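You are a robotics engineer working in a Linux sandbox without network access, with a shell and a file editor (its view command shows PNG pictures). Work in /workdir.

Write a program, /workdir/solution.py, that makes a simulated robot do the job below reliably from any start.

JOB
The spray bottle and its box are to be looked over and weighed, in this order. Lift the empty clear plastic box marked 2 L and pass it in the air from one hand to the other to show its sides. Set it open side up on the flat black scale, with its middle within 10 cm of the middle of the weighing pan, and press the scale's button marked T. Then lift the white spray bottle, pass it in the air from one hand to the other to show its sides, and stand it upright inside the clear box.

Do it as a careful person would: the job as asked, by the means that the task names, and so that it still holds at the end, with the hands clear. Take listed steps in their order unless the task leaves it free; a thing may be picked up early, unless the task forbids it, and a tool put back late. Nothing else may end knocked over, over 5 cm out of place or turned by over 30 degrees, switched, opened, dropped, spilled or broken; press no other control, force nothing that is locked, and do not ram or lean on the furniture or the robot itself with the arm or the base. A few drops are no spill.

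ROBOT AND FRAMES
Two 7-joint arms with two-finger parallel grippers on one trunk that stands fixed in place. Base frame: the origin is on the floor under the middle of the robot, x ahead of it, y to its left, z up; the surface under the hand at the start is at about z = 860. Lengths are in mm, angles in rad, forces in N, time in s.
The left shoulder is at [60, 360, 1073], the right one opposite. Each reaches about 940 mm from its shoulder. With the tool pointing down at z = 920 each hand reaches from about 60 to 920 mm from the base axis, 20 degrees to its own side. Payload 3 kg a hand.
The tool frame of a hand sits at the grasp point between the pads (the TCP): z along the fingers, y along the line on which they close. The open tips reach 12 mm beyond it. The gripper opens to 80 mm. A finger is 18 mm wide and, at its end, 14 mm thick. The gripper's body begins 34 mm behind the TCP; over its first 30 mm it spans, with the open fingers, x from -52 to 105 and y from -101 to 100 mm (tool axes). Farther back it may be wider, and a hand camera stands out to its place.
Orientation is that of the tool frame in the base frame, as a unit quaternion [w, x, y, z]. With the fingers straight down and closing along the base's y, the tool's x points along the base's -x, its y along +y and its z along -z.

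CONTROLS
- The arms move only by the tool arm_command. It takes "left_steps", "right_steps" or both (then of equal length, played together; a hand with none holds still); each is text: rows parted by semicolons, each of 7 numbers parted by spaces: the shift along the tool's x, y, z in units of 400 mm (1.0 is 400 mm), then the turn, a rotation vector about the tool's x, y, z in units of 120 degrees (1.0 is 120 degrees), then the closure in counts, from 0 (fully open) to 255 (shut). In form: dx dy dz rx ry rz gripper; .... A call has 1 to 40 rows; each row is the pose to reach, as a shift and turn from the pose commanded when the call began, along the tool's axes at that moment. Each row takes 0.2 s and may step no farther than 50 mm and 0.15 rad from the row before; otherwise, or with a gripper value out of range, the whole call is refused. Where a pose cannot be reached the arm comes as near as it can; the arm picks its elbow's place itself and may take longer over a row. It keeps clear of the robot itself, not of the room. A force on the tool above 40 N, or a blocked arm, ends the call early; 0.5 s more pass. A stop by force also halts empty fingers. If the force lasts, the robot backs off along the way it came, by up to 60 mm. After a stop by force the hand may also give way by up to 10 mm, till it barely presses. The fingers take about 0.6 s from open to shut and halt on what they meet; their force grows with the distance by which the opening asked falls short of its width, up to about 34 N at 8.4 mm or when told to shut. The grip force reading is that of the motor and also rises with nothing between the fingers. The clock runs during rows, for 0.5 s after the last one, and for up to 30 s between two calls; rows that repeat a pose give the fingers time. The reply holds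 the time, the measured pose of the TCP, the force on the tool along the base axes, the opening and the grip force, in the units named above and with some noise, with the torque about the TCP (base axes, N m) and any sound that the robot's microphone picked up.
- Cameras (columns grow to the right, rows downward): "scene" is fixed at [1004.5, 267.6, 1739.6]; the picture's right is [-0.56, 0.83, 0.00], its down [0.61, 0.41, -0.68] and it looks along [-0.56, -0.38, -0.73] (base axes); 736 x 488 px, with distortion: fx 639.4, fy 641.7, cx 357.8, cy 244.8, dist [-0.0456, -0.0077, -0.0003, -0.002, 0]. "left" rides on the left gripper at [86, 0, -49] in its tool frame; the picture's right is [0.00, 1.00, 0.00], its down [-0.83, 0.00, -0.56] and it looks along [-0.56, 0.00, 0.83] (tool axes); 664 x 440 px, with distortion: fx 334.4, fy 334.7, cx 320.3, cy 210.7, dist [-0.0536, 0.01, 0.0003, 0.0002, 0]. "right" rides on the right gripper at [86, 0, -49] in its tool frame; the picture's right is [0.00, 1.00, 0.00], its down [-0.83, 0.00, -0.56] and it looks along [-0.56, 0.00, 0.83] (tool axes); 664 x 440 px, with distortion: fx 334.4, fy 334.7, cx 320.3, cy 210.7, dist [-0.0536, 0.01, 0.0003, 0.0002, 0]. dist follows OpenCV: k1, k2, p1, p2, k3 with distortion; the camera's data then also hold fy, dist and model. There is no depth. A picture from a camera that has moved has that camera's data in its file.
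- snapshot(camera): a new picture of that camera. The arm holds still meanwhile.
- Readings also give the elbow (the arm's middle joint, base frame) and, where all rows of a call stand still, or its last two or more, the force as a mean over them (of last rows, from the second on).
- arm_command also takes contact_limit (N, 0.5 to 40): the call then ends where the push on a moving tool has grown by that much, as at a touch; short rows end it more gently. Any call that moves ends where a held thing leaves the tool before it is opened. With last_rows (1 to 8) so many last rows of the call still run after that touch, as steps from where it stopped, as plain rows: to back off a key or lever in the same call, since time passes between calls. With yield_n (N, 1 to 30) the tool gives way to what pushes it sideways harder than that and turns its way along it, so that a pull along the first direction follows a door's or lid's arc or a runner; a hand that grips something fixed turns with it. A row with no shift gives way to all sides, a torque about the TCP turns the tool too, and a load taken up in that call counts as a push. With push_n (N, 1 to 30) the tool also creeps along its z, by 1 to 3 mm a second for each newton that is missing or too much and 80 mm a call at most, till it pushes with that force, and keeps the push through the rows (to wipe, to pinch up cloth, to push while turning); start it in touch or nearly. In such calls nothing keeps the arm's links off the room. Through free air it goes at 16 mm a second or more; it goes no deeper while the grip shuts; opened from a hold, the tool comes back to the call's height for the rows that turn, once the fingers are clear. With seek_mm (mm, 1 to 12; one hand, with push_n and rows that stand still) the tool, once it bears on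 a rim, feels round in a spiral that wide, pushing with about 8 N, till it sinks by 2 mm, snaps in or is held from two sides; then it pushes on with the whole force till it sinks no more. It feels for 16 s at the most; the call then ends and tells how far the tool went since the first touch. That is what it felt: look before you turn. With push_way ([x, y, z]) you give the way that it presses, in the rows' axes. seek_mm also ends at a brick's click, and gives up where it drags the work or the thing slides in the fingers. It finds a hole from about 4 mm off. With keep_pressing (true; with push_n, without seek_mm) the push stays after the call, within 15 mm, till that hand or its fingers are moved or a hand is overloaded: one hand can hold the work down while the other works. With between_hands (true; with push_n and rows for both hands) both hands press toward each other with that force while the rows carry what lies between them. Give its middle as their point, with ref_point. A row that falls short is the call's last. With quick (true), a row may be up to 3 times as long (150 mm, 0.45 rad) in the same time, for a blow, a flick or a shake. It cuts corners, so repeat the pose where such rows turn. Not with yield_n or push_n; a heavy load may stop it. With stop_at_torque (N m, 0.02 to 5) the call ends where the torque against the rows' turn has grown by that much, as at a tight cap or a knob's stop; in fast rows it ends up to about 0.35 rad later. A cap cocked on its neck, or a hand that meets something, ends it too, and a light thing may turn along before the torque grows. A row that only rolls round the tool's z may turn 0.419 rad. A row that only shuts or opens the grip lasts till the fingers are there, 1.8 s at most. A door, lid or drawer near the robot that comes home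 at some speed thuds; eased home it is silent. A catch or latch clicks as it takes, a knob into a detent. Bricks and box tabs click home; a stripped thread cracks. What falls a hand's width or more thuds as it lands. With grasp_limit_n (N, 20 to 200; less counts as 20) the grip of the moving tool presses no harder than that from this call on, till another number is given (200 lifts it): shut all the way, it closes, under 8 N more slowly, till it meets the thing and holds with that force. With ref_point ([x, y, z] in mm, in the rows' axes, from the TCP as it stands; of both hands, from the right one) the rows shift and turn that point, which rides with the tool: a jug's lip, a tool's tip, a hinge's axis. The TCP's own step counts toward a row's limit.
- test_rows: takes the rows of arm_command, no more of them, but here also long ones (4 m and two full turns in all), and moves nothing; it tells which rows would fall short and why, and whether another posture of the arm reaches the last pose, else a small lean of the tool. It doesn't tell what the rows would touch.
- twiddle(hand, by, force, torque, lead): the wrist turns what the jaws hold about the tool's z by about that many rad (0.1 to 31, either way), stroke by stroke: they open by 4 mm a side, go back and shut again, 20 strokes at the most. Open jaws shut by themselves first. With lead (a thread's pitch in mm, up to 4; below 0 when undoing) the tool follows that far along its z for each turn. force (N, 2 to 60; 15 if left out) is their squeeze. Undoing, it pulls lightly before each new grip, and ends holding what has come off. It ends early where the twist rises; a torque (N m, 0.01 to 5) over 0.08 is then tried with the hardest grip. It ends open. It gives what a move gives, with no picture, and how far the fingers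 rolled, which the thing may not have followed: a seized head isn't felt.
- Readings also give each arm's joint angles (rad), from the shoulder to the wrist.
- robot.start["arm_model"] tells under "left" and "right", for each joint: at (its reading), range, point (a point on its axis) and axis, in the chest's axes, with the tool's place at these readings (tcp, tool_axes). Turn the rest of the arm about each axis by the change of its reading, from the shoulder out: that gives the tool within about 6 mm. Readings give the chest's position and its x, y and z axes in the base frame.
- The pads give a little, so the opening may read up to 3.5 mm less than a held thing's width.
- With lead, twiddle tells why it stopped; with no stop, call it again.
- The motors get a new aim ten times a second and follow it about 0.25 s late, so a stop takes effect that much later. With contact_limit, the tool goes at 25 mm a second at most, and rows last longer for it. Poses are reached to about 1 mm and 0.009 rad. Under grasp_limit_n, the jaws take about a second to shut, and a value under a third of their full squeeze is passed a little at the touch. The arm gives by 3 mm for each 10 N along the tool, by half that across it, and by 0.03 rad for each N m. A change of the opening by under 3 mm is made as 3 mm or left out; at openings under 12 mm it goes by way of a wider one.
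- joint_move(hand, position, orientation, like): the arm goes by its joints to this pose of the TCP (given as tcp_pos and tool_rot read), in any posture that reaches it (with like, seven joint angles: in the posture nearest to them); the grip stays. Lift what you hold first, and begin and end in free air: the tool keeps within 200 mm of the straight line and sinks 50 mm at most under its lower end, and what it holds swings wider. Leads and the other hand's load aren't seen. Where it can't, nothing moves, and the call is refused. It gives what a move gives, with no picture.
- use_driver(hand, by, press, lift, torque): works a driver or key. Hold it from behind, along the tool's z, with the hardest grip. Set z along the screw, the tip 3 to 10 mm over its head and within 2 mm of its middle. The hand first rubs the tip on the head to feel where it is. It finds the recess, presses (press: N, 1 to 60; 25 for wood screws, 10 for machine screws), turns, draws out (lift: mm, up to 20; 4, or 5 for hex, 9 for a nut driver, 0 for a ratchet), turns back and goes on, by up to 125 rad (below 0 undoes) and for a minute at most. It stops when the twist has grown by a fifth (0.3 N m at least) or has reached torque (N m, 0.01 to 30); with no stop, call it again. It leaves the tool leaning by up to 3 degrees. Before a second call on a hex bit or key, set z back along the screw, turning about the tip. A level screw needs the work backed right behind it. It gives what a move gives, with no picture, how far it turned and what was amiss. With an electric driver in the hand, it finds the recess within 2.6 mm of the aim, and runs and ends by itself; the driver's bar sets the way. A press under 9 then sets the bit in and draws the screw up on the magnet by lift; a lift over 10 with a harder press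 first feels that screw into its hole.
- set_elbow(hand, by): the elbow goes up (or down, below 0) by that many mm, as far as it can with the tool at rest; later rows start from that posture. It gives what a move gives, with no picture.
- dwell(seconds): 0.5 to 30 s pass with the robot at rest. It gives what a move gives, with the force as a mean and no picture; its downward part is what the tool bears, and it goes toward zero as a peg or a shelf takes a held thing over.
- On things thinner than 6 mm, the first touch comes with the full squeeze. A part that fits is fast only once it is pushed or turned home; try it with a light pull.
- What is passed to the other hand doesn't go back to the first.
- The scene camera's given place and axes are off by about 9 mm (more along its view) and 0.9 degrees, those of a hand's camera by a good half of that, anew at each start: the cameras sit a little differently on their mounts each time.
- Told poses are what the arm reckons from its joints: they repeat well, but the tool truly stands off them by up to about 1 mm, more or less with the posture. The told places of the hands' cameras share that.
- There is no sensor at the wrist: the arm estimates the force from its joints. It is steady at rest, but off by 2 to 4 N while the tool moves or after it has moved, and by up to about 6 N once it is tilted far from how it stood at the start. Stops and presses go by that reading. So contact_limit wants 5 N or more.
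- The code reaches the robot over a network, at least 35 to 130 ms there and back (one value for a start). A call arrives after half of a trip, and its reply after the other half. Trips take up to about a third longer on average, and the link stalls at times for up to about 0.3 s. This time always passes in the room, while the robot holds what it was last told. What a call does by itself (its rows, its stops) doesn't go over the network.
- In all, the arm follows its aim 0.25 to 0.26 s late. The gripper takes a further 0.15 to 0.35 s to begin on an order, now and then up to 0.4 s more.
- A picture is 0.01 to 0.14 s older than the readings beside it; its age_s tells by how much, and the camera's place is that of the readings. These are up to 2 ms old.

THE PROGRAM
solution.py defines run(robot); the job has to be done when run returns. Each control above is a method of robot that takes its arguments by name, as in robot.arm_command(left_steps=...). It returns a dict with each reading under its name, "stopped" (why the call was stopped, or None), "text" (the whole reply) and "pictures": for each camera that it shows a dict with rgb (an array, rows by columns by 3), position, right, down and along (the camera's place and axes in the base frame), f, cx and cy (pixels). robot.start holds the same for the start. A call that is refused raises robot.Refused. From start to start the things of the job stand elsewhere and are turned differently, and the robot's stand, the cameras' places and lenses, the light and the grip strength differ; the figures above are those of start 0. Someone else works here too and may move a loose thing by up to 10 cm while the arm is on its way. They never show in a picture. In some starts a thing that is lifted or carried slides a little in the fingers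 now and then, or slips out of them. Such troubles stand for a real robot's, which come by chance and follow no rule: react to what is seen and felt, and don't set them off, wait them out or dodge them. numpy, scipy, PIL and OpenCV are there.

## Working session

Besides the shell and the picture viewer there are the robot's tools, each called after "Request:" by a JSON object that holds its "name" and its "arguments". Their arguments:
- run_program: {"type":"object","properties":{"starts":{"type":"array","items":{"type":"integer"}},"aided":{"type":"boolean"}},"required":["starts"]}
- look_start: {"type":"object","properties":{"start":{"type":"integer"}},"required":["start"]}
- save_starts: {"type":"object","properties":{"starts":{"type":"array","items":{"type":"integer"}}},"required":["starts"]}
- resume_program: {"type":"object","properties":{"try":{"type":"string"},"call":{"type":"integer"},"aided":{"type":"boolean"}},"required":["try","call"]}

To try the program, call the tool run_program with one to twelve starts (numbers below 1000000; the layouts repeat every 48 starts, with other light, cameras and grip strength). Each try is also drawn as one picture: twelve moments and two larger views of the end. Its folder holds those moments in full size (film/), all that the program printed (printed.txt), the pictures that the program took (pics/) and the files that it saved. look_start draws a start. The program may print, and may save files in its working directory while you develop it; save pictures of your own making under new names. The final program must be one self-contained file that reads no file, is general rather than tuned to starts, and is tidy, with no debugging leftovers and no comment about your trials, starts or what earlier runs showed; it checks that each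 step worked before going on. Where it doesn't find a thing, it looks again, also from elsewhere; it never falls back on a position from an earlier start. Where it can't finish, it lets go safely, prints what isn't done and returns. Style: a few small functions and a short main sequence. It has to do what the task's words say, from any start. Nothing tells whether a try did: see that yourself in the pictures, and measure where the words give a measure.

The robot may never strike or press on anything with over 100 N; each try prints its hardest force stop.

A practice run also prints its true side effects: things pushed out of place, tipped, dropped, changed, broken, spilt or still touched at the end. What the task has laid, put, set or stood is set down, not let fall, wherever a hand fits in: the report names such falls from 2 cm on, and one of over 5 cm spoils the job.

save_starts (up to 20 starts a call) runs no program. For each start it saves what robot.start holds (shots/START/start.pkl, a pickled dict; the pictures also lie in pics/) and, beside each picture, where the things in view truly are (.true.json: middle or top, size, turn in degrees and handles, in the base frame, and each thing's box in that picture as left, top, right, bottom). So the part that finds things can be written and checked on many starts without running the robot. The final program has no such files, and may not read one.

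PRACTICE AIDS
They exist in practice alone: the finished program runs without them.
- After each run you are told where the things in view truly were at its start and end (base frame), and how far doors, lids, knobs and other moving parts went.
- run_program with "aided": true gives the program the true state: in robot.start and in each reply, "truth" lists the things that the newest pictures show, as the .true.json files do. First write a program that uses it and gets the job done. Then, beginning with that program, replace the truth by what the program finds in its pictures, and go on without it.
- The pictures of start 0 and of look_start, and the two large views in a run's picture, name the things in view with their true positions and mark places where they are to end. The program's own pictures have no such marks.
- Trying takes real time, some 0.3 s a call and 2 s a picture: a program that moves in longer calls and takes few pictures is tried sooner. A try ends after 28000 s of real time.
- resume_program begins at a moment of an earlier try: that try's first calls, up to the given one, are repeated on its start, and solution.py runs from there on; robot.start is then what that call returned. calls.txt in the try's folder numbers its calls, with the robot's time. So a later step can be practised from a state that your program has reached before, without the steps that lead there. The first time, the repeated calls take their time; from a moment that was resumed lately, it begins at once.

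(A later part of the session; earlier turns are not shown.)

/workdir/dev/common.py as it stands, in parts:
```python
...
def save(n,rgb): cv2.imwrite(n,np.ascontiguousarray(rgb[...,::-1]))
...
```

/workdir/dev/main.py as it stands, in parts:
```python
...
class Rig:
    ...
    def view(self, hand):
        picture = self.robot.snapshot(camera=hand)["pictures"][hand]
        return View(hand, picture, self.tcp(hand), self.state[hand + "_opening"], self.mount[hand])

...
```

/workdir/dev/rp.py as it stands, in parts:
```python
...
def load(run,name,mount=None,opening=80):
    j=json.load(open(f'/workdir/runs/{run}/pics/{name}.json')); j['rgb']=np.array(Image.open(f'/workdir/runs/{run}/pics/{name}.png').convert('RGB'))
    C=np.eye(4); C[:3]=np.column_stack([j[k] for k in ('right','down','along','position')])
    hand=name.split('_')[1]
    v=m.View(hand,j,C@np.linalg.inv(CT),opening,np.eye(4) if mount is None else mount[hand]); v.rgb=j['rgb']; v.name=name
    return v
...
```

Request:
{"name": "run_program", "arguments": {"starts": [201,202,203,204,205,206,207,208,209,210,211,212]}}

```text
start 201: the program ran to its end; ended at 227 s after 106 calls; force stops 0; side effects: none; picture: runs/034_start201/film.png
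truly, at the start (base frame, mm): finished parts box middle [545.0, 81.0, 901.0], turned 71.0 degrees; bench scale pan top [833.0, -150.0, 878.0], turned -90.0 degrees; bench scale tare button middle [729.0, -205.0, 879.0], slid to -0.0 (shut 0.0, open 2.0); spray bottle middle [459.0, -155.0, 995.0], turned -70.0 degrees; tray top [545.0, 81.0, 864.0], turned 71.0 degrees; spray bottle trigger middle [446.0, -120.0, 1085.0], turned to -0.0 degrees (shut 0.0, open 20.0); filament scrap middle [733.0, -278.0, 861.0], turned -60.0 degrees; thick printed peg middle [705.0, 105.0, 875.0], turned -90.0 degrees; printed peg middle [720.0, 155.0, 875.0], turned -90.0 degrees
truly, at the end (base frame, mm): finished parts box middle [839.0, -116.0, 919.0], turned 126.0 degrees; bench scale pan top [833.0, -150.0, 878.0], turned -90.0 degrees; bench scale tare button middle [729.0, -205.0, 879.0], slid to -0.0 (shut 0.0, open 2.0); spray bottle middle [826.0, -103.0, 1017.0], turned 133.0 degrees; tray top [839.0, -116.0, 882.0], turned 126.0 degrees
truly, parts that move: bench scale tare button slides from 0 (shut) to 2 (open) mm: -0 at the start, -0 to 2 on the way, -0 at the end; spray bottle trigger turns from 0 (shut) to 20 (open) degrees: -0 at the start, -0 to -0 on the way, -0 at the end; printer power switch turns from -11 (shut) to 11 (open) degrees: -11 at the start, -11 to -11 on the way, -11 at the end; printer print button slides from 0 (shut) to 2 (open) mm: -0 at the start, -0 to -0 on the way, -0 at the end; printer heat button slides from 0 (shut) to 2 (open) mm: -0 at the start, -0 to -0 on the way, -0 at the end; print head slides from 0 (shut) to 100 (open) mm: 90 at the start, 90 to 90 on the way, 90 at the end; print bed slides from -32 (shut) to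 32 (open) mm: 0 at the start, 0 to 0 on the way, 0 at the end; printer spool turns from 0 (shut) to 360 (open) degrees: -0 at the start, -0 to -0 on the way, -0 at the end
Done: the bottle stands in the tared box on the scale.

start 202: the program ran to its end; ended at 246 s after 116 calls; force stops 0; side effects: none; picture: runs/034_start202/film.png
truly, at the start (base frame, mm): finished parts box middle [430.0, 308.0, 901.0], turned 56.0 degrees; bench scale pan top [733.0, -150.0, 878.0], turned -90.0 degrees; bench scale tare button middle [629.0, -205.0, 879.0], slid to -0.0 (shut 0.0, open 2.0); spray bottle middle [420.0, -247.0, 995.0], turned -2.0 degrees; tray top [430.0, 308.0, 864.0], turned 56.0 degrees; spray bottle trigger middle [383.0, -245.0, 1085.0], turned to -0.0 degrees (shut 0.0, open 20.0); print head middle [841.0, -451.0, 1080.0], slid to 90.0 (shut 0.0, open 100.0); filament scrap middle [633.0, -278.0, 861.0], turned -60.0 degrees; printed peg middle [620.0, 155.0, 875.0], turned -90.0 degrees; index card middle [630.0, 285.0, 861.0], turned -94.0 degrees; thick printed peg middle [605.0, 105.0, 875.0], turned -90.0 degrees; printer file button middle [702.0, -444.0, 889.0], slid to -0.0 (shut 0.0, open 2.0); printer spool middle [908.0, -450.0, 1138.0], turned to -0.0 degrees (shut 0.0, open 360.0); printer heat button middle [702.0, -476.0, 889.0], slid to -0.0 (shut 0.0, open 2.0); print bed middle [820.0, -450.0, 933.0], slid to 0.0 (shut -32.0, open 32.0); bench scale middle [715.0, -150.0, 869.0], turned -90.0 degrees
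truly, at the end (base frame, mm): finished parts box middle [739.0, -115.0, 919.0], turned 126.0 degrees; bench scale pan top [733.0, -150.0, 878.0], turned -90.0 degrees; bench scale tare button middle [629.0, -205.0, 879.0], slid to -0.0 (shut 0.0, open 2.0); spray bottle middle [729.0, -99.0, 1017.0], turned 134.0 degrees; tray top [739.0, -115.0, 882.0], turned 126.0 degrees; spray bottle trigger middle [754.0, -125.0, 1107.0], turned to -0.0 degrees (shut 0.0, open 20.0)
truly, parts that move: bench scale tare button slides from 0 (shut) to 2 (open) mm: -0 at the start, -0 to 2 on the way, -0 at the end; spray bottle trigger turns from 0 (shut) to 20 (open) degrees: -0 at the start, -0 to -0 on the way, -0 at the end; print head slides from 0 (shut) to 100 (open) mm: 90 at the start, 90 to 90 on the way, 90 at the end; printer file button slides from 0 (shut) to 2 (open) mm: -0 at the start, -0 to -0 on the way, -0 at the end; printer spool turns from 0 (shut) to 360 (open) degrees: -0 at the start, -0 to -0 on the way, -0 at the end; printer heat button slides from 0 (shut) to 2 (open) mm: -0 at the start, -0 to -0 on the way, -0 at the end; print bed slides from -32 (shut) to 32 (open) mm: 0 at the start, 0 to 0 on the way, 0 at the end; printer print button slides from 0 (shut) to 2 (open) mm: -0 at the start, -0 to -0 on the way, -0 at the end
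Done: the bottle stands in the tared box on the scale.

start 203: the program ran to its end; ended at 216 s after 104 calls; force stops 0; side effects: none; picture: runs/034_start203/film.png
truly, at the start (base frame, mm): finished parts box middle [508.0, 112.0, 901.0], turned -89.0 degrees; bench scale pan top [833.0, -150.0, 878.0], turned -90.0 degrees; bench scale tare button middle [729.0, -205.0, 879.0], slid to -0.0 (shut 0.0, open 2.0); spray bottle middle [524.0, -309.0, 995.0], turned 41.0 degrees; tray top [508.0, 112.0, 864.0], turned -89.0 degrees; spray bottle trigger middle [496.0, -333.0, 1085.0], turned to -0.0 degrees (shut 0.0, open 20.0); printed peg middle [720.0, 155.0, 875.0], turned -90.0 degrees; thick printed peg middle [705.0, 105.0, 875.0], turned -90.0 degrees; index card middle [730.0, 285.0, 861.0], turned -94.0 degrees; printed hook middle [801.0, 121.0, 864.0], turned -65.0 degrees; printed base plate middle [835.0, 265.0, 866.0], turned -86.0 degrees; printed hook middle [731.0, 34.0, 864.0], turned -140.0 degrees; printed test cube middle [810.0, 15.0, 870.0], turned -75.0 degrees; index card middle [735.0, 435.0, 861.0], turned -87.0 degrees; index card middle [840.0, 430.0, 861.0], turned -97.0 degrees; mug middle [1000.0, 240.0, 907.0], turned -60.0 degrees
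truly, at the end (base frame, mm): finished parts box middle [839.0, -120.0, 919.0], turned -54.0 degrees; bench scale pan top [833.0, -150.0, 878.0], turned -90.0 degrees; bench scale tare button middle [729.0, -205.0, 879.0], slid to -0.0 (shut 0.0, open 2.0); spray bottle middle [829.0, -104.0, 1017.0], turned 134.0 degrees; tray top [839.0, -120.0, 882.0], turned -54.0 degrees
truly, parts that move: bench scale tare button slides from 0 (shut) to 2 (open) mm: -0 at the start, -0 to 2 on the way, -0 at the end; spray bottle trigger turns from 0 (shut) to 20 (open) degrees: -0 at the start, -0 to -0 on the way, -0 at the end; printer file button slides from 0 (shut) to 2 (open) mm: -0 at the start, -0 to -0 on the way, -0 at the end; printer heat button slides from 0 (shut) to 2 (open) mm: -0 at the start, -0 to -0 on the way, -0 at the end; printer print button slides from 0 (shut) to 2 (open) mm: -0 at the start, -0 to -0 on the way, -0 at the end; print head slides from 0 (shut) to 100 (open) mm: 90 at the start, 90 to 90 on the way, 90 at the end; printer power switch turns from -11 (shut) to 11 (open) degrees: -11 at the start, -11 to -11 on the way, -11 at the end; print bed slides from -32 (shut) to 32 (open) mm: 0 at the start, 0 to 0 on the way, 0 at the end
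Done: the bottle stands in the tared box on the scale.

start 204: the program ran to its end; ended at 221 s after 102 calls; force stops 0; side effects: none; picture: runs/034_start204/film.png
truly, at the start (base frame, mm): finished parts box middle [554.0, 184.0, 901.0], turned -112.0 degrees; bench scale pan top [833.0, -150.0, 878.0], turned -90.0 degrees; bench scale tare button middle [729.0, -205.0, 879.0], slid to -0.0 (shut 0.0, open 2.0); spray bottle middle [573.0, -151.0, 995.0], turned 130.0 degrees; tray top [554.0, 184.0, 864.0], turned -112.0 degrees; spray bottle trigger middle [596.0, -179.0, 1085.0], turned to -0.0 degrees (shut 0.0, open 20.0); thick printed peg middle [705.0, 105.0, 875.0], turned -90.0 degrees; printed peg middle [720.0, 155.0, 875.0], turned -90.0 degrees; index card middle [730.0, 285.0, 861.0], turned -94.0 degrees; filament scrap middle [733.0, -278.0, 861.0], turned -60.0 degrees; printed hook middle [731.0, 34.0, 864.0], turned -140.0 degrees
truly, at the end (base frame, mm): finished parts box middle [838.0, -116.0, 919.0], turned -54.0 degrees; bench scale pan top [833.0, -150.0, 878.0], turned -90.0 degrees; bench scale tare button middle [729.0, -205.0, 879.0], slid to -0.0 (shut 0.0, open 2.0); spray bottle middle [824.0, -103.0, 1017.0], turned 134.0 degrees; tray top [838.0, -116.0, 882.0], turned -54.0 degrees
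truly, parts that move: bench scale tare button slides from 0 (shut) to 2 (open) mm: -0 at the start, -0 to 2 on the way, -0 at the end; spray bottle trigger turns from 0 (shut) to 20 (open) degrees: -0 at the start, -0 to -0 on the way, -0 at the end; printer file button slides from 0 (shut) to 2 (open) mm: -0 at the start, -0 to -0 on the way, -0 at the end; printer power switch turns from -11 (shut) to 11 (open) degrees: -11 at the start, -11 to -11 on the way, -11 at the end; print head slides from 0 (shut) to 100 (open) mm: 90 at the start, 90 to 90 on the way, 90 at the end; print bed slides from -32 (shut) to 32 (open) mm: 0 at the start, 0 to 0 on the way, 0 at the end; printer spool turns from 0 (shut) to 360 (open) degrees: -0 at the start, -0 to -0 on the way, -0 at the end; printer carriage slides from -55 (shut) to 30 (open) mm: 0 at the start, 0 to 0 on the way, 0 at the end
Done: the bottle stands in the tared box on the scale.

start 205: the program ran to its end; ended at 242 s after 112 calls; force stops 0; side effects: none; picture: runs/034_start205/film.png
truly, at the start (base frame, mm): finished parts box middle [500.0, 298.0, 901.0], turned 110.0 degrees; bench scale pan top [783.0, -150.0, 878.0], turned -90.0 degrees; bench scale tare button middle [679.0, -205.0, 879.0], slid to -0.0 (shut 0.0, open 2.0); spray bottle middle [508.0, -255.0, 995.0], turned -113.0 degrees; tray top [500.0, 298.0, 864.0], turned 110.0 degrees; spray bottle trigger middle [522.0, -221.0, 1085.0], turned to -0.0 degrees (shut 0.0, open 20.0); printed peg middle [670.0, 155.0, 875.0], turned -90.0 degrees; thick printed peg middle [655.0, 105.0, 875.0], turned -90.0 degrees; filament scrap middle [683.0, -278.0, 861.0], turned -60.0 degrees; index card middle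 [680.0, 285.0, 861.0], turned -94.0 degrees; printed hook middle [681.0, 34.0, 864.0], turned -140.0 degrees; printed hook middle [751.0, 121.0, 864.0], turned -65.0 degrees; printed base plate middle [785.0, 265.0, 866.0], turned -86.0 degrees; bench scale middle [765.0, -150.0, 869.0], turned -90.0 degrees; printer file button middle [752.0, -444.0, 889.0], slid to -0.0 (shut 0.0, open 2.0); printed test cube middle [760.0, 15.0, 870.0], turned -75.0 degrees
truly, at the end (base frame, mm): finished parts box middle [790.0, -115.0, 919.0], turned 126.0 degrees; bench scale pan top [783.0, -150.0, 878.0], turned -90.0 degrees; bench scale tare button middle [679.0, -205.0, 879.0], slid to -0.0 (shut 0.0, open 2.0); spray bottle middle [784.0, -100.0, 1017.0], turned 134.0 degrees; tray top [790.0, -115.0, 882.0], turned 126.0 degrees
truly, parts that move: bench scale tare button slides from 0 (shut) to 2 (open) mm: -0 at the start, -0 to 2 on the way, -0 at the end; spray bottle trigger turns from 0 (shut) to 20 (open) degrees: -0 at the start, -0 to -0 on the way, -0 at the end; printer file button slides from 0 (shut) to 2 (open) mm: -0 at the start, -0 to -0 on the way, -0 at the end; print head slides from 0 (shut) to 100 (open) mm: 90 at the start, 90 to 90 on the way, 90 at the end; printer heat button slides from 0 (shut) to 2 (open) mm: -0 at the start, -0 to -0 on the way, -0 at the end; printer print button slides from 0 (shut) to 2 (open) mm: -0 at the start, -0 to -0 on the way, -0 at the end; printer spool turns from 0 (shut) to 360 (open) degrees: -0 at the start, -0 to -0 on the way, -0 at the end; printer power switch turns from -11 (shut) to 11 (open) degrees: -11 at the start, -11 to -11 on the way, -11 at the end
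Done: the bottle stands in the tared box on the scale.

start 206: the program ran to its end; ended at 216 s after 103 calls; force stops 0; side effects: none; picture: runs/034_start206/film.png
truly, at the start (base frame, mm): finished parts box middle [444.0, 173.0, 901.0], turned -97.0 degrees; bench scale pan top [733.0, -150.0, 878.0], turned -90.0 degrees; bench scale tare button middle [629.0, -205.0, 879.0], slid to -0.0 (shut 0.0, open 2.0); spray bottle middle [378.0, -206.0, 995.0], turned 87.0 degrees; tray top [444.0, 173.0, 864.0], turned -97.0 degrees; print head middle [841.0, -451.0, 1080.0], slid to 90.0 (shut 0.0, open 100.0); printer spool middle [908.0, -450.0, 1138.0], turned to -0.0 degrees (shut 0.0, open 360.0); printed peg middle [620.0, 155.0, 875.0], turned -90.0 degrees; filament scrap middle [633.0, -278.0, 861.0], turned -60.0 degrees; index card middle [630.0, 285.0, 861.0], turned -94.0 degrees; printed base plate middle [735.0, 265.0, 866.0], turned -86.0 degrees; thick printed peg middle [605.0, 105.0, 875.0], turned -90.0 degrees; printed hook middle [701.0, 121.0, 864.0], turned -65.0 degrees; printer file button middle [702.0, -444.0, 889.0], slid to -0.0 (shut 0.0, open 2.0); bench scale middle [715.0, -150.0, 869.0], turned -90.0 degrees; print bed middle [820.0, -450.0, 933.0], slid to 0.0 (shut -32.0, open 32.0)
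truly, at the end (base frame, mm): finished parts box middle [738.0, -116.0, 919.0], turned -54.0 degrees; bench scale pan top [733.0, -150.0, 878.0], turned -90.0 degrees; bench scale tare button middle [629.0, -205.0, 879.0], slid to -0.0 (shut 0.0, open 2.0); spray bottle middle [726.0, -101.0, 1017.0], turned 134.0 degrees; tray top [738.0, -116.0, 882.0], turned -54.0 degrees; spray bottle trigger middle [751.0, -127.0, 1107.0], turned to -0.0 degrees (shut 0.0, open 20.0)
truly, parts that move: bench scale tare button slides from 0 (shut) to 2 (open) mm: -0 at the start, -0 to 2 on the way, -0 at the end; print head slides from 0 (shut) to 100 (open) mm: 90 at the start, 90 to 90 on the way, 90 at the end; printer spool turns from 0 (shut) to 360 (open) degrees: -0 at the start, -0 to -0 on the way, -0 at the end; printer file button slides from 0 (shut) to 2 (open) mm: -0 at the start, -0 to -0 on the way, -0 at the end; print bed slides from -32 (shut) to 32 (open) mm: 0 at the start, 0 to 0 on the way, 0 at the end; spray bottle trigger turns from 0 (shut) to 20 (open) degrees: -0 at the start, -0 to -0 on the way, -0 at the end; printer power switch turns from -11 (shut) to 11 (open) degrees: -11 at the start, -11 to -11 on the way, -11 at the end; printer carriage slides from -55 (shut) to 30 (open) mm: 0 at the start, 0 to 0 on the way, 0 at the end
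Done: the bottle stands in the tared box on the scale.

start 207: the program ran to its end; ended at 223 s after 105 calls; force stops 0; side effects: none; picture: runs/034_start207/film.png
truly, at the start (base frame, mm): finished parts box middle [543.0, 239.0, 901.0], turned -64.0 degrees; bench scale pan top [833.0, -200.0, 878.0], turned -90.0 degrees; bench scale tare button middle [729.0, -255.0, 879.0], slid to -0.0 (shut 0.0, open 2.0); spray bottle middle [614.0, -271.0, 995.0], turned 88.0 degrees; tray top [543.0, 239.0, 864.0], turned -64.0 degrees; spray bottle trigger middle [613.0, -308.0, 1085.0], turned to -0.0 degrees (shut 0.0, open 20.0); index card middle [730.0, 235.0, 861.0], turned -94.0 degrees; printed peg middle [720.0, 105.0, 875.0], turned -90.0 degrees; thick printed peg middle [705.0, 55.0, 875.0], turned -90.0 degrees; print head middle [941.0, -501.0, 1080.0], slid to 90.0 (shut 0.0, open 100.0); printed base plate middle [835.0, 215.0, 866.0], turned -86.0 degrees; index card middle [735.0, 385.0, 861.0], turned -87.0 degrees; bench scale middle [815.0, -200.0, 869.0], turned -90.0 degrees; printed hook middle [801.0, 71.0, 864.0], turned -65.0 degrees; printer file button middle [802.0, -494.0, 889.0], slid to -0.0 (shut 0.0, open 2.0); printed hook middle [731.0, -16.0, 864.0], turned -140.0 degrees
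truly, at the end (base frame, mm): finished parts box middle [840.0, -166.0, 919.0], turned -53.0 degrees; bench scale pan top [833.0, -200.0, 878.0], turned -90.0 degrees; bench scale tare button middle [729.0, -255.0, 879.0], slid to -0.0 (shut 0.0, open 2.0); spray bottle middle [826.0, -153.0, 1017.0], turned 135.0 degrees; tray top [840.0, -166.0, 882.0], turned -53.0 degrees
truly, parts that move: bench scale tare button slides from 0 (shut) to 2 (open) mm: -0 at the start, -0 to 2 on the way, -0 at the end; spray bottle trigger turns from 0 (shut) to 20 (open) degrees: -0 at the start, -0 to -0 on the way, -0 at the end; print head slides from 0 (shut) to 100 (open) mm: 90 at the start, 90 to 90 on the way, 90 at the end; printer file button slides from 0 (shut) to 2 (open) mm: -0 at the start, -0 to -0 on the way, -0 at the end; print bed slides from -32 (shut) to 32 (open) mm: 0 at the start, 0 to 0 on the way, 0 at the end; printer carriage slides from -55 (shut) to 30 (open) mm: 0 at the start, 0 to 0 on the way, 0 at the end; printer power switch turns from -11 (shut) to 11 (open) degrees: -11 at the start, -11 to -11 on the way, -11 at the end; printer print button slides from 0 (shut) to 2 (open) mm: -0 at the start, -0 to -0 on the way, -0 at the end
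Done: the bottle stands in the tared box on the scale.

start 208: the program ran to its end; ended at 227 s after 105 calls; force stops 0; side effects: none; picture: runs/034_start208/film.png
truly, at the start (base frame, mm): finished parts box middle [447.0, 257.0, 901.0], turned 171.0 degrees; bench scale pan top [733.0, -150.0, 878.0], turned -90.0 degrees; bench scale tare button middle [629.0, -205.0, 879.0], slid to -0.0 (shut 0.0, open 2.0); spray bottle middle [547.0, -109.0, 995.0], turned 85.0 degrees; tray top [447.0, 257.0, 864.0], turned 171.0 degrees; spray bottle trigger middle [543.0, -145.0, 1085.0], turned to -0.0 degrees (shut 0.0, open 20.0); thick printed peg middle [605.0, 105.0, 875.0], turned -90.0 degrees; printed peg middle [620.0, 155.0, 875.0], turned -90.0 degrees; filament scrap middle [633.0, -278.0, 861.0], turned -60.0 degrees; bench scale middle [715.0, -150.0, 869.0], turned -90.0 degrees; index card middle [630.0, 285.0, 861.0], turned -94.0 degrees; printed hook middle [631.0, 34.0, 864.0], turned -140.0 degrees; printed hook middle [701.0, 121.0, 864.0], turned -65.0 degrees; printed test cube middle [710.0, 15.0, 870.0], turned -75.0 degrees; printed base plate middle [735.0, 265.0, 866.0], turned -86.0 degrees; filament scrap middle [809.0, -252.0, 861.0], turned 20.0 degrees
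truly, at the end (base frame, mm): finished parts box middle [739.0, -117.0, 919.0], turned -54.0 degrees; bench scale pan top [733.0, -150.0, 878.0], turned -90.0 degrees; bench scale tare button middle [629.0, -205.0, 879.0], slid to -0.0 (shut 0.0, open 2.0); spray bottle middle [728.0, -104.0, 1017.0], turned 134.0 degrees; tray top [739.0, -117.0, 882.0], turned -54.0 degrees; spray bottle trigger middle [754.0, -130.0, 1107.0], turned to -0.0 degrees (shut 0.0, open 20.0)
truly, parts that move: bench scale tare button slides from 0 (shut) to 2 (open) mm: -0 at the start, -0 to 2 on the way, -0 at the end; spray bottle trigger turns from 0 (shut) to 20 (open) degrees: -0 at the start, -0 to -0 on the way, -0 at the end; printer file button slides from 0 (shut) to 2 (open) mm: -0 at the start, -0 to -0 on the way, -0 at the end; print head slides from 0 (shut) to 100 (open) mm: 90 at the start, 90 to 90 on the way, 90 at the end; printer spool turns from 0 (shut) to 360 (open) degrees: -0 at the start, -0 to -0 on the way, -0 at the end; print bed slides from -32 (shut) to 32 (open) mm: 0 at the start, 0 to 0 on the way, 0 at the end; printer carriage slides from -55 (shut) to 30 (open) mm: 0 at the start, 0 to 0 on the way, 0 at the end; printer power switch turns from -11 (shut) to 11 (open) degrees: -11 at the start, -11 to -11 on the way, -11 at the end
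Done: the bottle stands in the tared box on the scale.

start 209: the program ran to its end; ended at 224 s after 104 calls; force stops 0; side effects: none; picture: runs/034_start209/film.png
truly, at the start (base frame, mm): finished parts box middle [564.0, 198.0, 901.0], turned -102.0 degrees; bench scale pan top [833.0, -150.0, 878.0], turned -90.0 degrees; bench scale tare button middle [729.0, -205.0, 879.0], slid to -0.0 (shut 0.0, open 2.0); spray bottle middle [525.0, -319.0, 995.0], turned -39.0 degrees; tray top [564.0, 198.0, 864.0], turned -102.0 degrees; spray bottle trigger middle [496.0, -296.0, 1085.0], turned to -0.0 degrees (shut 0.0, open 20.0); printed peg middle [720.0, 155.0, 875.0], turned -90.0 degrees; thick printed peg middle [705.0, 105.0, 875.0], turned -90.0 degrees; index card middle [730.0, 285.0, 861.0], turned -94.0 degrees; printed hook middle [731.0, 34.0, 864.0], turned -140.0 degrees; printed hook middle [801.0, 121.0, 864.0], turned -65.0 degrees; filament scrap middle [733.0, -278.0, 861.0], turned -60.0 degrees; printed base plate middle [835.0, 265.0, 866.0], turned -86.0 degrees; printed test cube middle [810.0, 15.0, 870.0], turned -75.0 degrees; index card middle [735.0, 435.0, 861.0], turned -87.0 degrees
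truly, at the end (base frame, mm): finished parts box middle [838.0, -117.0, 919.0], turned -54.0 degrees; bench scale pan top [833.0, -150.0, 878.0], turned -90.0 degrees; bench scale tare button middle [729.0, -205.0, 879.0], slid to -0.0 (shut 0.0, open 2.0); spray bottle middle [825.0, -104.0, 1017.0], turned 134.0 degrees; tray top [838.0, -117.0, 882.0], turned -54.0 degrees
truly, parts that move: bench scale tare button slides from 0 (shut) to 2 (open) mm: -0 at the start, -0 to 2 on the way, -0 at the end; spray bottle trigger turns from 0 (shut) to 20 (open) degrees: -0 at the start, -0 to -0 on the way, -0 at the end; printer file button slides from 0 (shut) to 2 (open) mm: -0 at the start, -0 to -0 on the way, -0 at the end; printer heat button slides from 0 (shut) to 2 (open) mm: -0 at the start, -0 to -0 on the way, -0 at the end; printer print button slides from 0 (shut) to 2 (open) mm: -0 at the start, -0 to -0 on the way, -0 at the end; print head slides from 0 (shut) to 100 (open) mm: 90 at the start, 90 to 90 on the way, 90 at the end; printer power switch turns from -11 (shut) to 11 (open) degrees: -11 at the start, -11 to -11 on the way, -11 at the end; print bed slides from -32 (shut) to 32 (open) mm: 0 at the start, 0 to 0 on the way, 0 at the end
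Done: the bottle stands in the tared box on the scale.

start 210: the program ran to its end; ended at 220 s after 103 calls; force stops 0; side effects: none; picture: runs/034_start210/film.png
truly, at the start (base frame, mm): finished parts box middle [516.0, 159.0, 901.0], turned 94.0 degrees; bench scale pan top [833.0, -150.0, 878.0], turned -90.0 degrees; bench scale tare button middle [729.0, -205.0, 879.0], slid to -0.0 (shut 0.0, open 2.0); spray bottle middle [472.0, -276.0, 995.0], turned 144.0 degrees; tray top [516.0, 159.0, 864.0], turned 94.0 degrees; spray bottle trigger middle [502.0, -298.0, 1085.0], turned to -0.0 degrees (shut 0.0, open 20.0); thick printed peg middle [705.0, 105.0, 875.0], turned -90.0 degrees; printed peg middle [720.0, 155.0, 875.0], turned -90.0 degrees; printed hook middle [731.0, 34.0, 864.0], turned -140.0 degrees; index card middle [730.0, 285.0, 861.0], turned -94.0 degrees; printed hook middle [801.0, 121.0, 864.0], turned -65.0 degrees; printed test cube middle [810.0, 15.0, 870.0], turned -75.0 degrees
truly, at the end (base frame, mm): finished parts box middle [838.0, -117.0, 919.0], turned 126.0 degrees; bench scale pan top [833.0, -150.0, 878.0], turned -90.0 degrees; bench scale tare button middle [729.0, -205.0, 879.0], slid to -0.0 (shut 0.0, open 2.0); spray bottle middle [828.0, -104.0, 1017.0], turned 134.0 degrees; tray top [838.0, -117.0, 882.0], turned 126.0 degrees
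truly, parts that move: bench scale tare button slides from 0 (shut) to 2 (open) mm: -0 at the start, -0 to 2 on the way, -0 at the end; spray bottle trigger turns from 0 (shut) to 20 (open) degrees: -0 at the start, -0 to -0 on the way, -0 at the end; printer file button slides from 0 (shut) to 2 (open) mm: -0 at the start, -0 to -0 on the way, -0 at the end; printer power switch turns from -11 (shut) to 11 (open) degrees: -11 at the start, -11 to -11 on the way, -11 at the end; print head slides from 0 (shut) to 100 (open) mm: 90 at the start, 90 to 90 on the way, 90 at the end; print bed slides from -32 (shut) to 32 (open) mm: 0 at the start, 0 to 0 on the way, 0 at the end; printer carriage slides from -55 (shut) to 30 (open) mm: 0 at the start, 0 to 0 on the way, 0 at the end; printer heat button slides from 0 (shut) to 2 (open) mm: -0 at the start, -0 to -0 on the way, -0 at the end
Done: the bottle stands in the tared box on the scale.

start 211: the program ran to its end; ended at 218 s after 103 calls; force stops 0; side effects: none; picture: runs/034_start211/film.png
truly, at the start (base frame, mm): finished parts box middle [442.0, 111.0, 901.0], turned 62.0 degrees; bench scale pan top [733.0, -150.0, 878.0], turned -90.0 degrees; bench scale tare button middle [629.0, -205.0, 879.0], slid to -0.0 (shut 0.0, open 2.0); spray bottle middle [371.0, -162.0, 995.0], turned -27.0 degrees; tray top [442.0, 111.0, 864.0], turned 62.0 degrees; spray bottle trigger middle [338.0, -145.0, 1085.0], turned to -0.0 degrees (shut 0.0, open 20.0); printed peg middle [620.0, 155.0, 875.0], turned -90.0 degrees; thick printed peg middle [605.0, 105.0, 875.0], turned -90.0 degrees; printed hook middle [701.0, 121.0, 864.0], turned -65.0 degrees; printed base plate middle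 [735.0, 265.0, 866.0], turned -86.0 degrees; index card middle [630.0, 285.0, 861.0], turned -94.0 degrees; filament scrap middle [633.0, -278.0, 861.0], turned -60.0 degrees; printed hook middle [631.0, 34.0, 864.0], turned -140.0 degrees; printed test cube middle [710.0, 15.0, 870.0], turned -75.0 degrees; mug middle [900.0, 240.0, 907.0], turned -60.0 degrees; bench scale middle [715.0, -150.0, 869.0], turned -90.0 degrees
truly, at the end (base frame, mm): finished parts box middle [736.0, -115.0, 919.0], turned 127.0 degrees; bench scale pan top [733.0, -150.0, 878.0], turned -90.0 degrees; bench scale tare button middle [629.0, -205.0, 879.0], slid to -0.0 (shut 0.0, open 2.0); spray bottle middle [726.0, -102.0, 1017.0], turned 135.0 degrees; tray top [736.0, -115.0, 882.0], turned 127.0 degrees; spray bottle trigger middle [752.0, -128.0, 1107.0], turned to -0.0 degrees (shut 0.0, open 20.0)
truly, parts that move: bench scale tare button slides from 0 (shut) to 2 (open) mm: -0 at the start, -0 to 2 on the way, -0 at the end; spray bottle trigger turns from 0 (shut) to 20 (open) degrees: -0 at the start, -0 to -0 on the way, -0 at the end; printer file button slides from 0 (shut) to 2 (open) mm: -0 at the start, -0 to -0 on the way, -0 at the end; print head slides from 0 (shut) to 100 (open) mm: 90 at the start, 90 to 90 on the way, 90 at the end; printer heat button slides from 0 (shut) to 2 (open) mm: -0 at the start, -0 to -0 on the way, -0 at the end; printer print button slides from 0 (shut) to 2 (open) mm: -0 at the start, -0 to -0 on the way, -0 at the end; printer spool turns from 0 (shut) to 360 (open) degrees: -0 at the start, -0 to -0 on the way, -0 at the end; printer power switch turns from -11 (shut) to 11 (open) degrees: -11 at the start, -11 to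 -11 on the way, -11 at the end
Done: the bottle stands in the tared box on the scale.

start 212: the program ran to its end; ended at 224 s after 106 calls; force stops 0; side effects: none; picture: runs/034_start212/film.png
truly, at the start (base frame, mm): finished parts box middle [486.0, 148.0, 901.0], turned -163.0 degrees; bench scale pan top [783.0, -200.0, 878.0], turned -90.0 degrees; bench scale tare button middle [679.0, -255.0, 879.0], slid to -0.0 (shut 0.0, open 2.0); spray bottle middle [523.0, -235.0, 995.0], turned 160.0 degrees; tray top [486.0, 148.0, 864.0], turned -163.0 degrees; spray bottle trigger middle [558.0, -247.0, 1085.0], turned to -0.0 degrees (shut 0.0, open 20.0); index card middle [680.0, 235.0, 861.0], turned -94.0 degrees; printed peg middle [670.0, 105.0, 875.0], turned -90.0 degrees; printed base plate middle [785.0, 215.0, 866.0], turned -86.0 degrees; thick printed peg middle [655.0, 55.0, 875.0], turned -90.0 degrees; filament scrap middle [683.0, -328.0, 861.0], turned -60.0 degrees; index card middle [685.0, 385.0, 861.0], turned -87.0 degrees; printed hook middle [751.0, 71.0, 864.0], turned -65.0 degrees; index card middle [790.0, 380.0, 861.0], turned -97.0 degrees; printer file button middle [752.0, -494.0, 889.0], slid to -0.0 (shut 0.0, open 2.0); printed hook middle [681.0, -16.0, 864.0], turned -140.0 degrees
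truly, at the end (base frame, mm): finished parts box middle [787.0, -163.0, 919.0], turned -54.0 degrees; bench scale pan top [783.0, -200.0, 878.0], turned -90.0 degrees; bench scale tare button middle [679.0, -255.0, 879.0], slid to -0.0 (shut 0.0, open 2.0); spray bottle middle [777.0, -151.0, 1017.0], turned 134.0 degrees; tray top [787.0, -163.0, 882.0], turned -54.0 degrees
truly, parts that move: bench scale tare button slides from 0 (shut) to 2 (open) mm: -0 at the start, -0 to 2 on the way, -0 at the end; spray bottle trigger turns from 0 (shut) to 20 (open) degrees: -0 at the start, -0 to -0 on the way, -0 at the end; printer file button slides from 0 (shut) to 2 (open) mm: -0 at the start, -0 to -0 on the way, -0 at the end; printer heat button slides from 0 (shut) to 2 (open) mm: -0 at the start, -0 to -0 on the way, -0 at the end; printer print button slides from 0 (shut) to 2 (open) mm: -0 at the start, -0 to -0 on the way, -0 at the end; print head slides from 0 (shut) to 100 (open) mm: 90 at the start, 90 to 90 on the way, 90 at the end; printer power switch turns from -11 (shut) to 11 (open) degrees: -11 at the start, -11 to -11 on the way, -11 at the end; print bed slides from -32 (shut) to 32 (open) mm: 0 at the start, 0 to 0 on the way, 0 at the end
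Done: the bottle stands in the tared box on the scale.
```

```bash
cd /workdir
for d in runs/034_*; do echo $d $(cmp -s $d/solution.py solution.py && echo same) $(wc -l < $d/printed.txt) $(ls $d/pics/*.png | wc -l); done; cat runs/034_start202/printed.txt; ls runs/034_start202/pics | grep png | tr '\n' ' '
```

```text
runs/034_start201 same 1 33
runs/034_start202 same 1 36
runs/034_start203 same 1 32
runs/034_start204 same 1 32
runs/034_start205 same 1 35
runs/034_start206 same 1 33
runs/034_start207 same 1 33
runs/034_start208 same 1 33
runs/034_start209 same 1 32
runs/034_start210 same 1 32
runs/034_start211 same 1 32
runs/034_start212 same 1 33
Done: the bottle stands in the tared box on the scale.
000_left.png 000_right.png 000_scene.png 005_left.png 006_right.png 008_left.png 009_right.png 012_left.png 013_right.png 015_left.png 016_right.png 019_right.png 021_right.png 023_right.png 035_right.png 039_right.png 042_right.png 044_right.png 054_left.png 057_right.png 059_right.png 061_right.png 072_right.png 084_left.png 087_left.png 092_left.png 095_right.png 100_right.png 105_right.png 107_right.png 109_right.png 118_left.png 130_right.png 132_right.png 134_right.png 141_right.png 
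```

View /workdir/runs/034_start202/film.png

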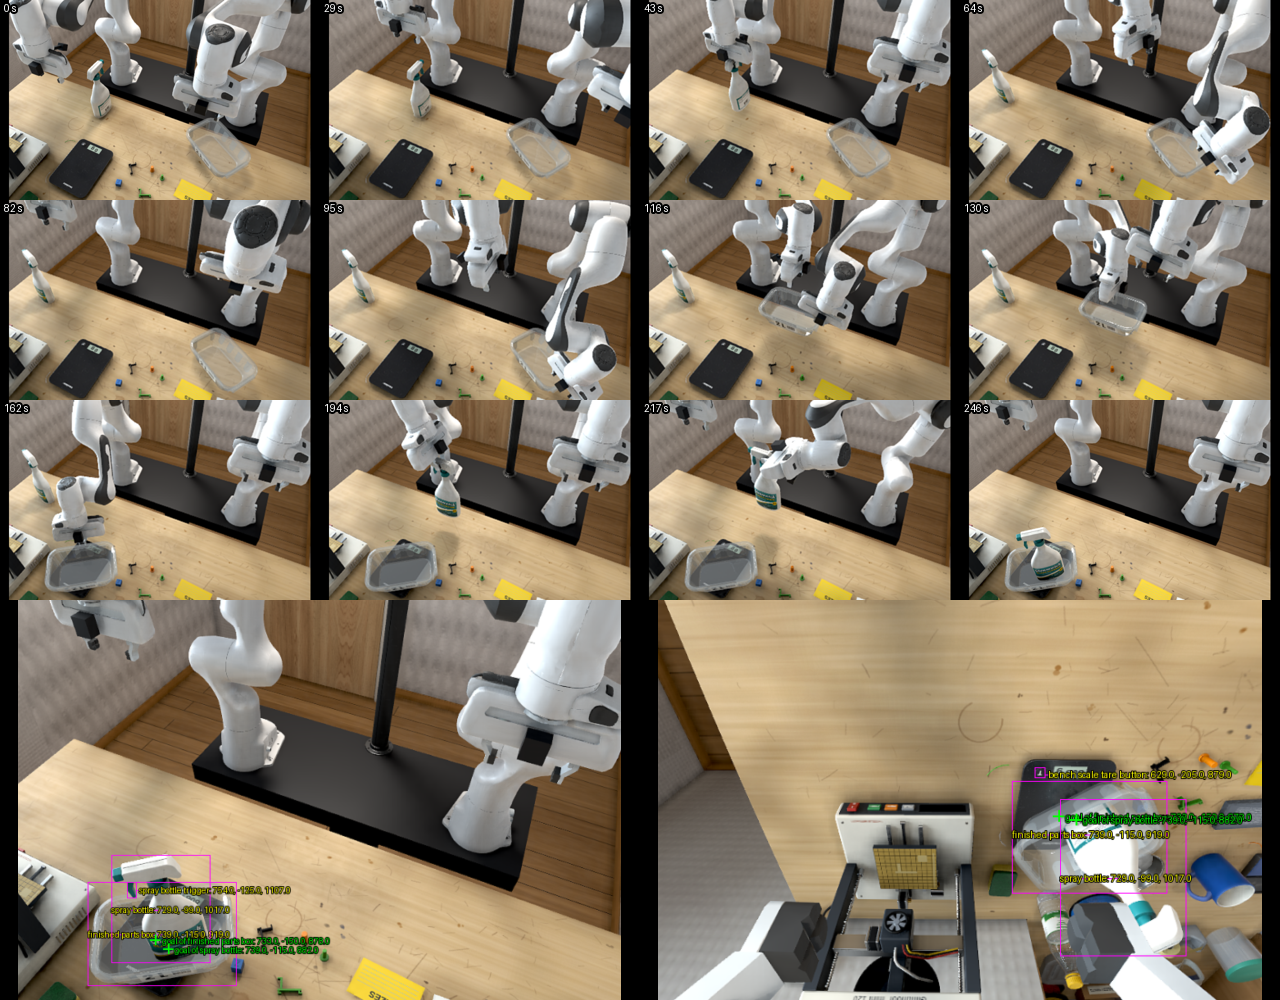

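View /workdir/runs/034_start205/film.png

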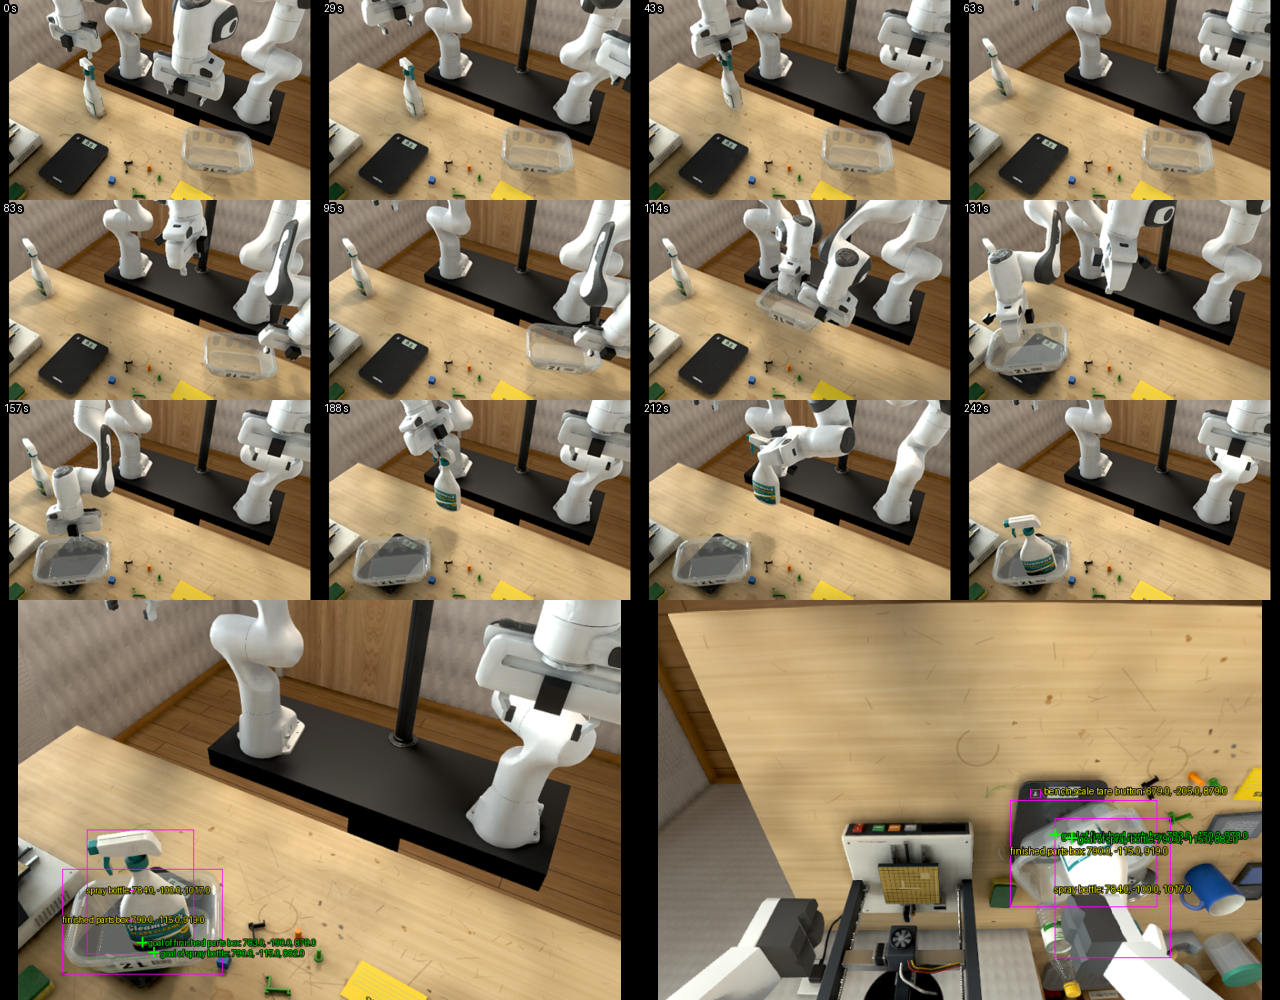

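```bash
cd /workdir; cat > dev/sheet.py <<'E'
"""Contact sheet from a clean run: box pass view, display before/after T, bottle pass view, end view."""
import sys,glob,json,numpy as np,cv2
from PIL import Image
tiles=[]
for d in sorted(glob.glob(f'/workdir/runs/{sys.argv[1]}_*')):
    pics=sorted(glob.glob(d+'/pics/*.png')); info=[]
    for p in pics:
        j=json.load(open(p[:-4]+'.json')); info.append((p,np.array(j['position']),np.array(j['along'])))
    right=[i for i in info if i[0].endswith('right.png')]
    # the display views: right camera low and far out
    disp=[i for i in right if i[1][2]<1090 and i[1][0]>480]
    row=[]
    for i in (disp[0],disp[-1]):
        im=np.array(Image.open(i[0]).convert('RGB'))[40:260,130:400]; row.append(cv2.resize(im,(200,163),interpolation=cv2.INTER_AREA))
    t=np.hstack(row); cv2.putText(t,d.split('start')[1]+' n%d'%len(disp),(4,14),0,0.5,(255,0,0),2); tiles.append(t)
while len(tiles)%3: tiles.append(tiles[0]*0)
Image.fromarray(np.vstack([np.hstack(tiles[k:k+3]) for k in range(0,len(tiles),3)])).save('/workdir/out/a.png')
E
python3 dev/sheet.py 034
```

```text
(no output)
```

View /workdir/out/a.png

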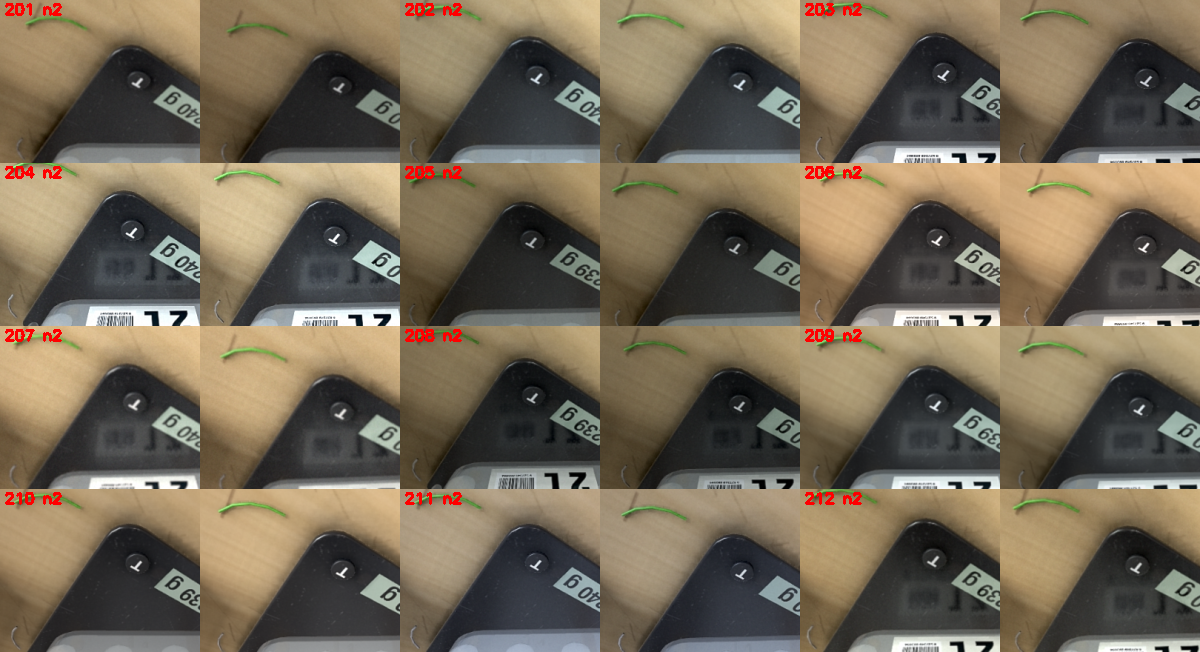

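```bash
cd /workdir; sed -i 's/\[40:260,130:400\]/[120:300,280:500]/' dev/sheet.py; python3 dev/sheet.py 034
```

```text
(no output)
```

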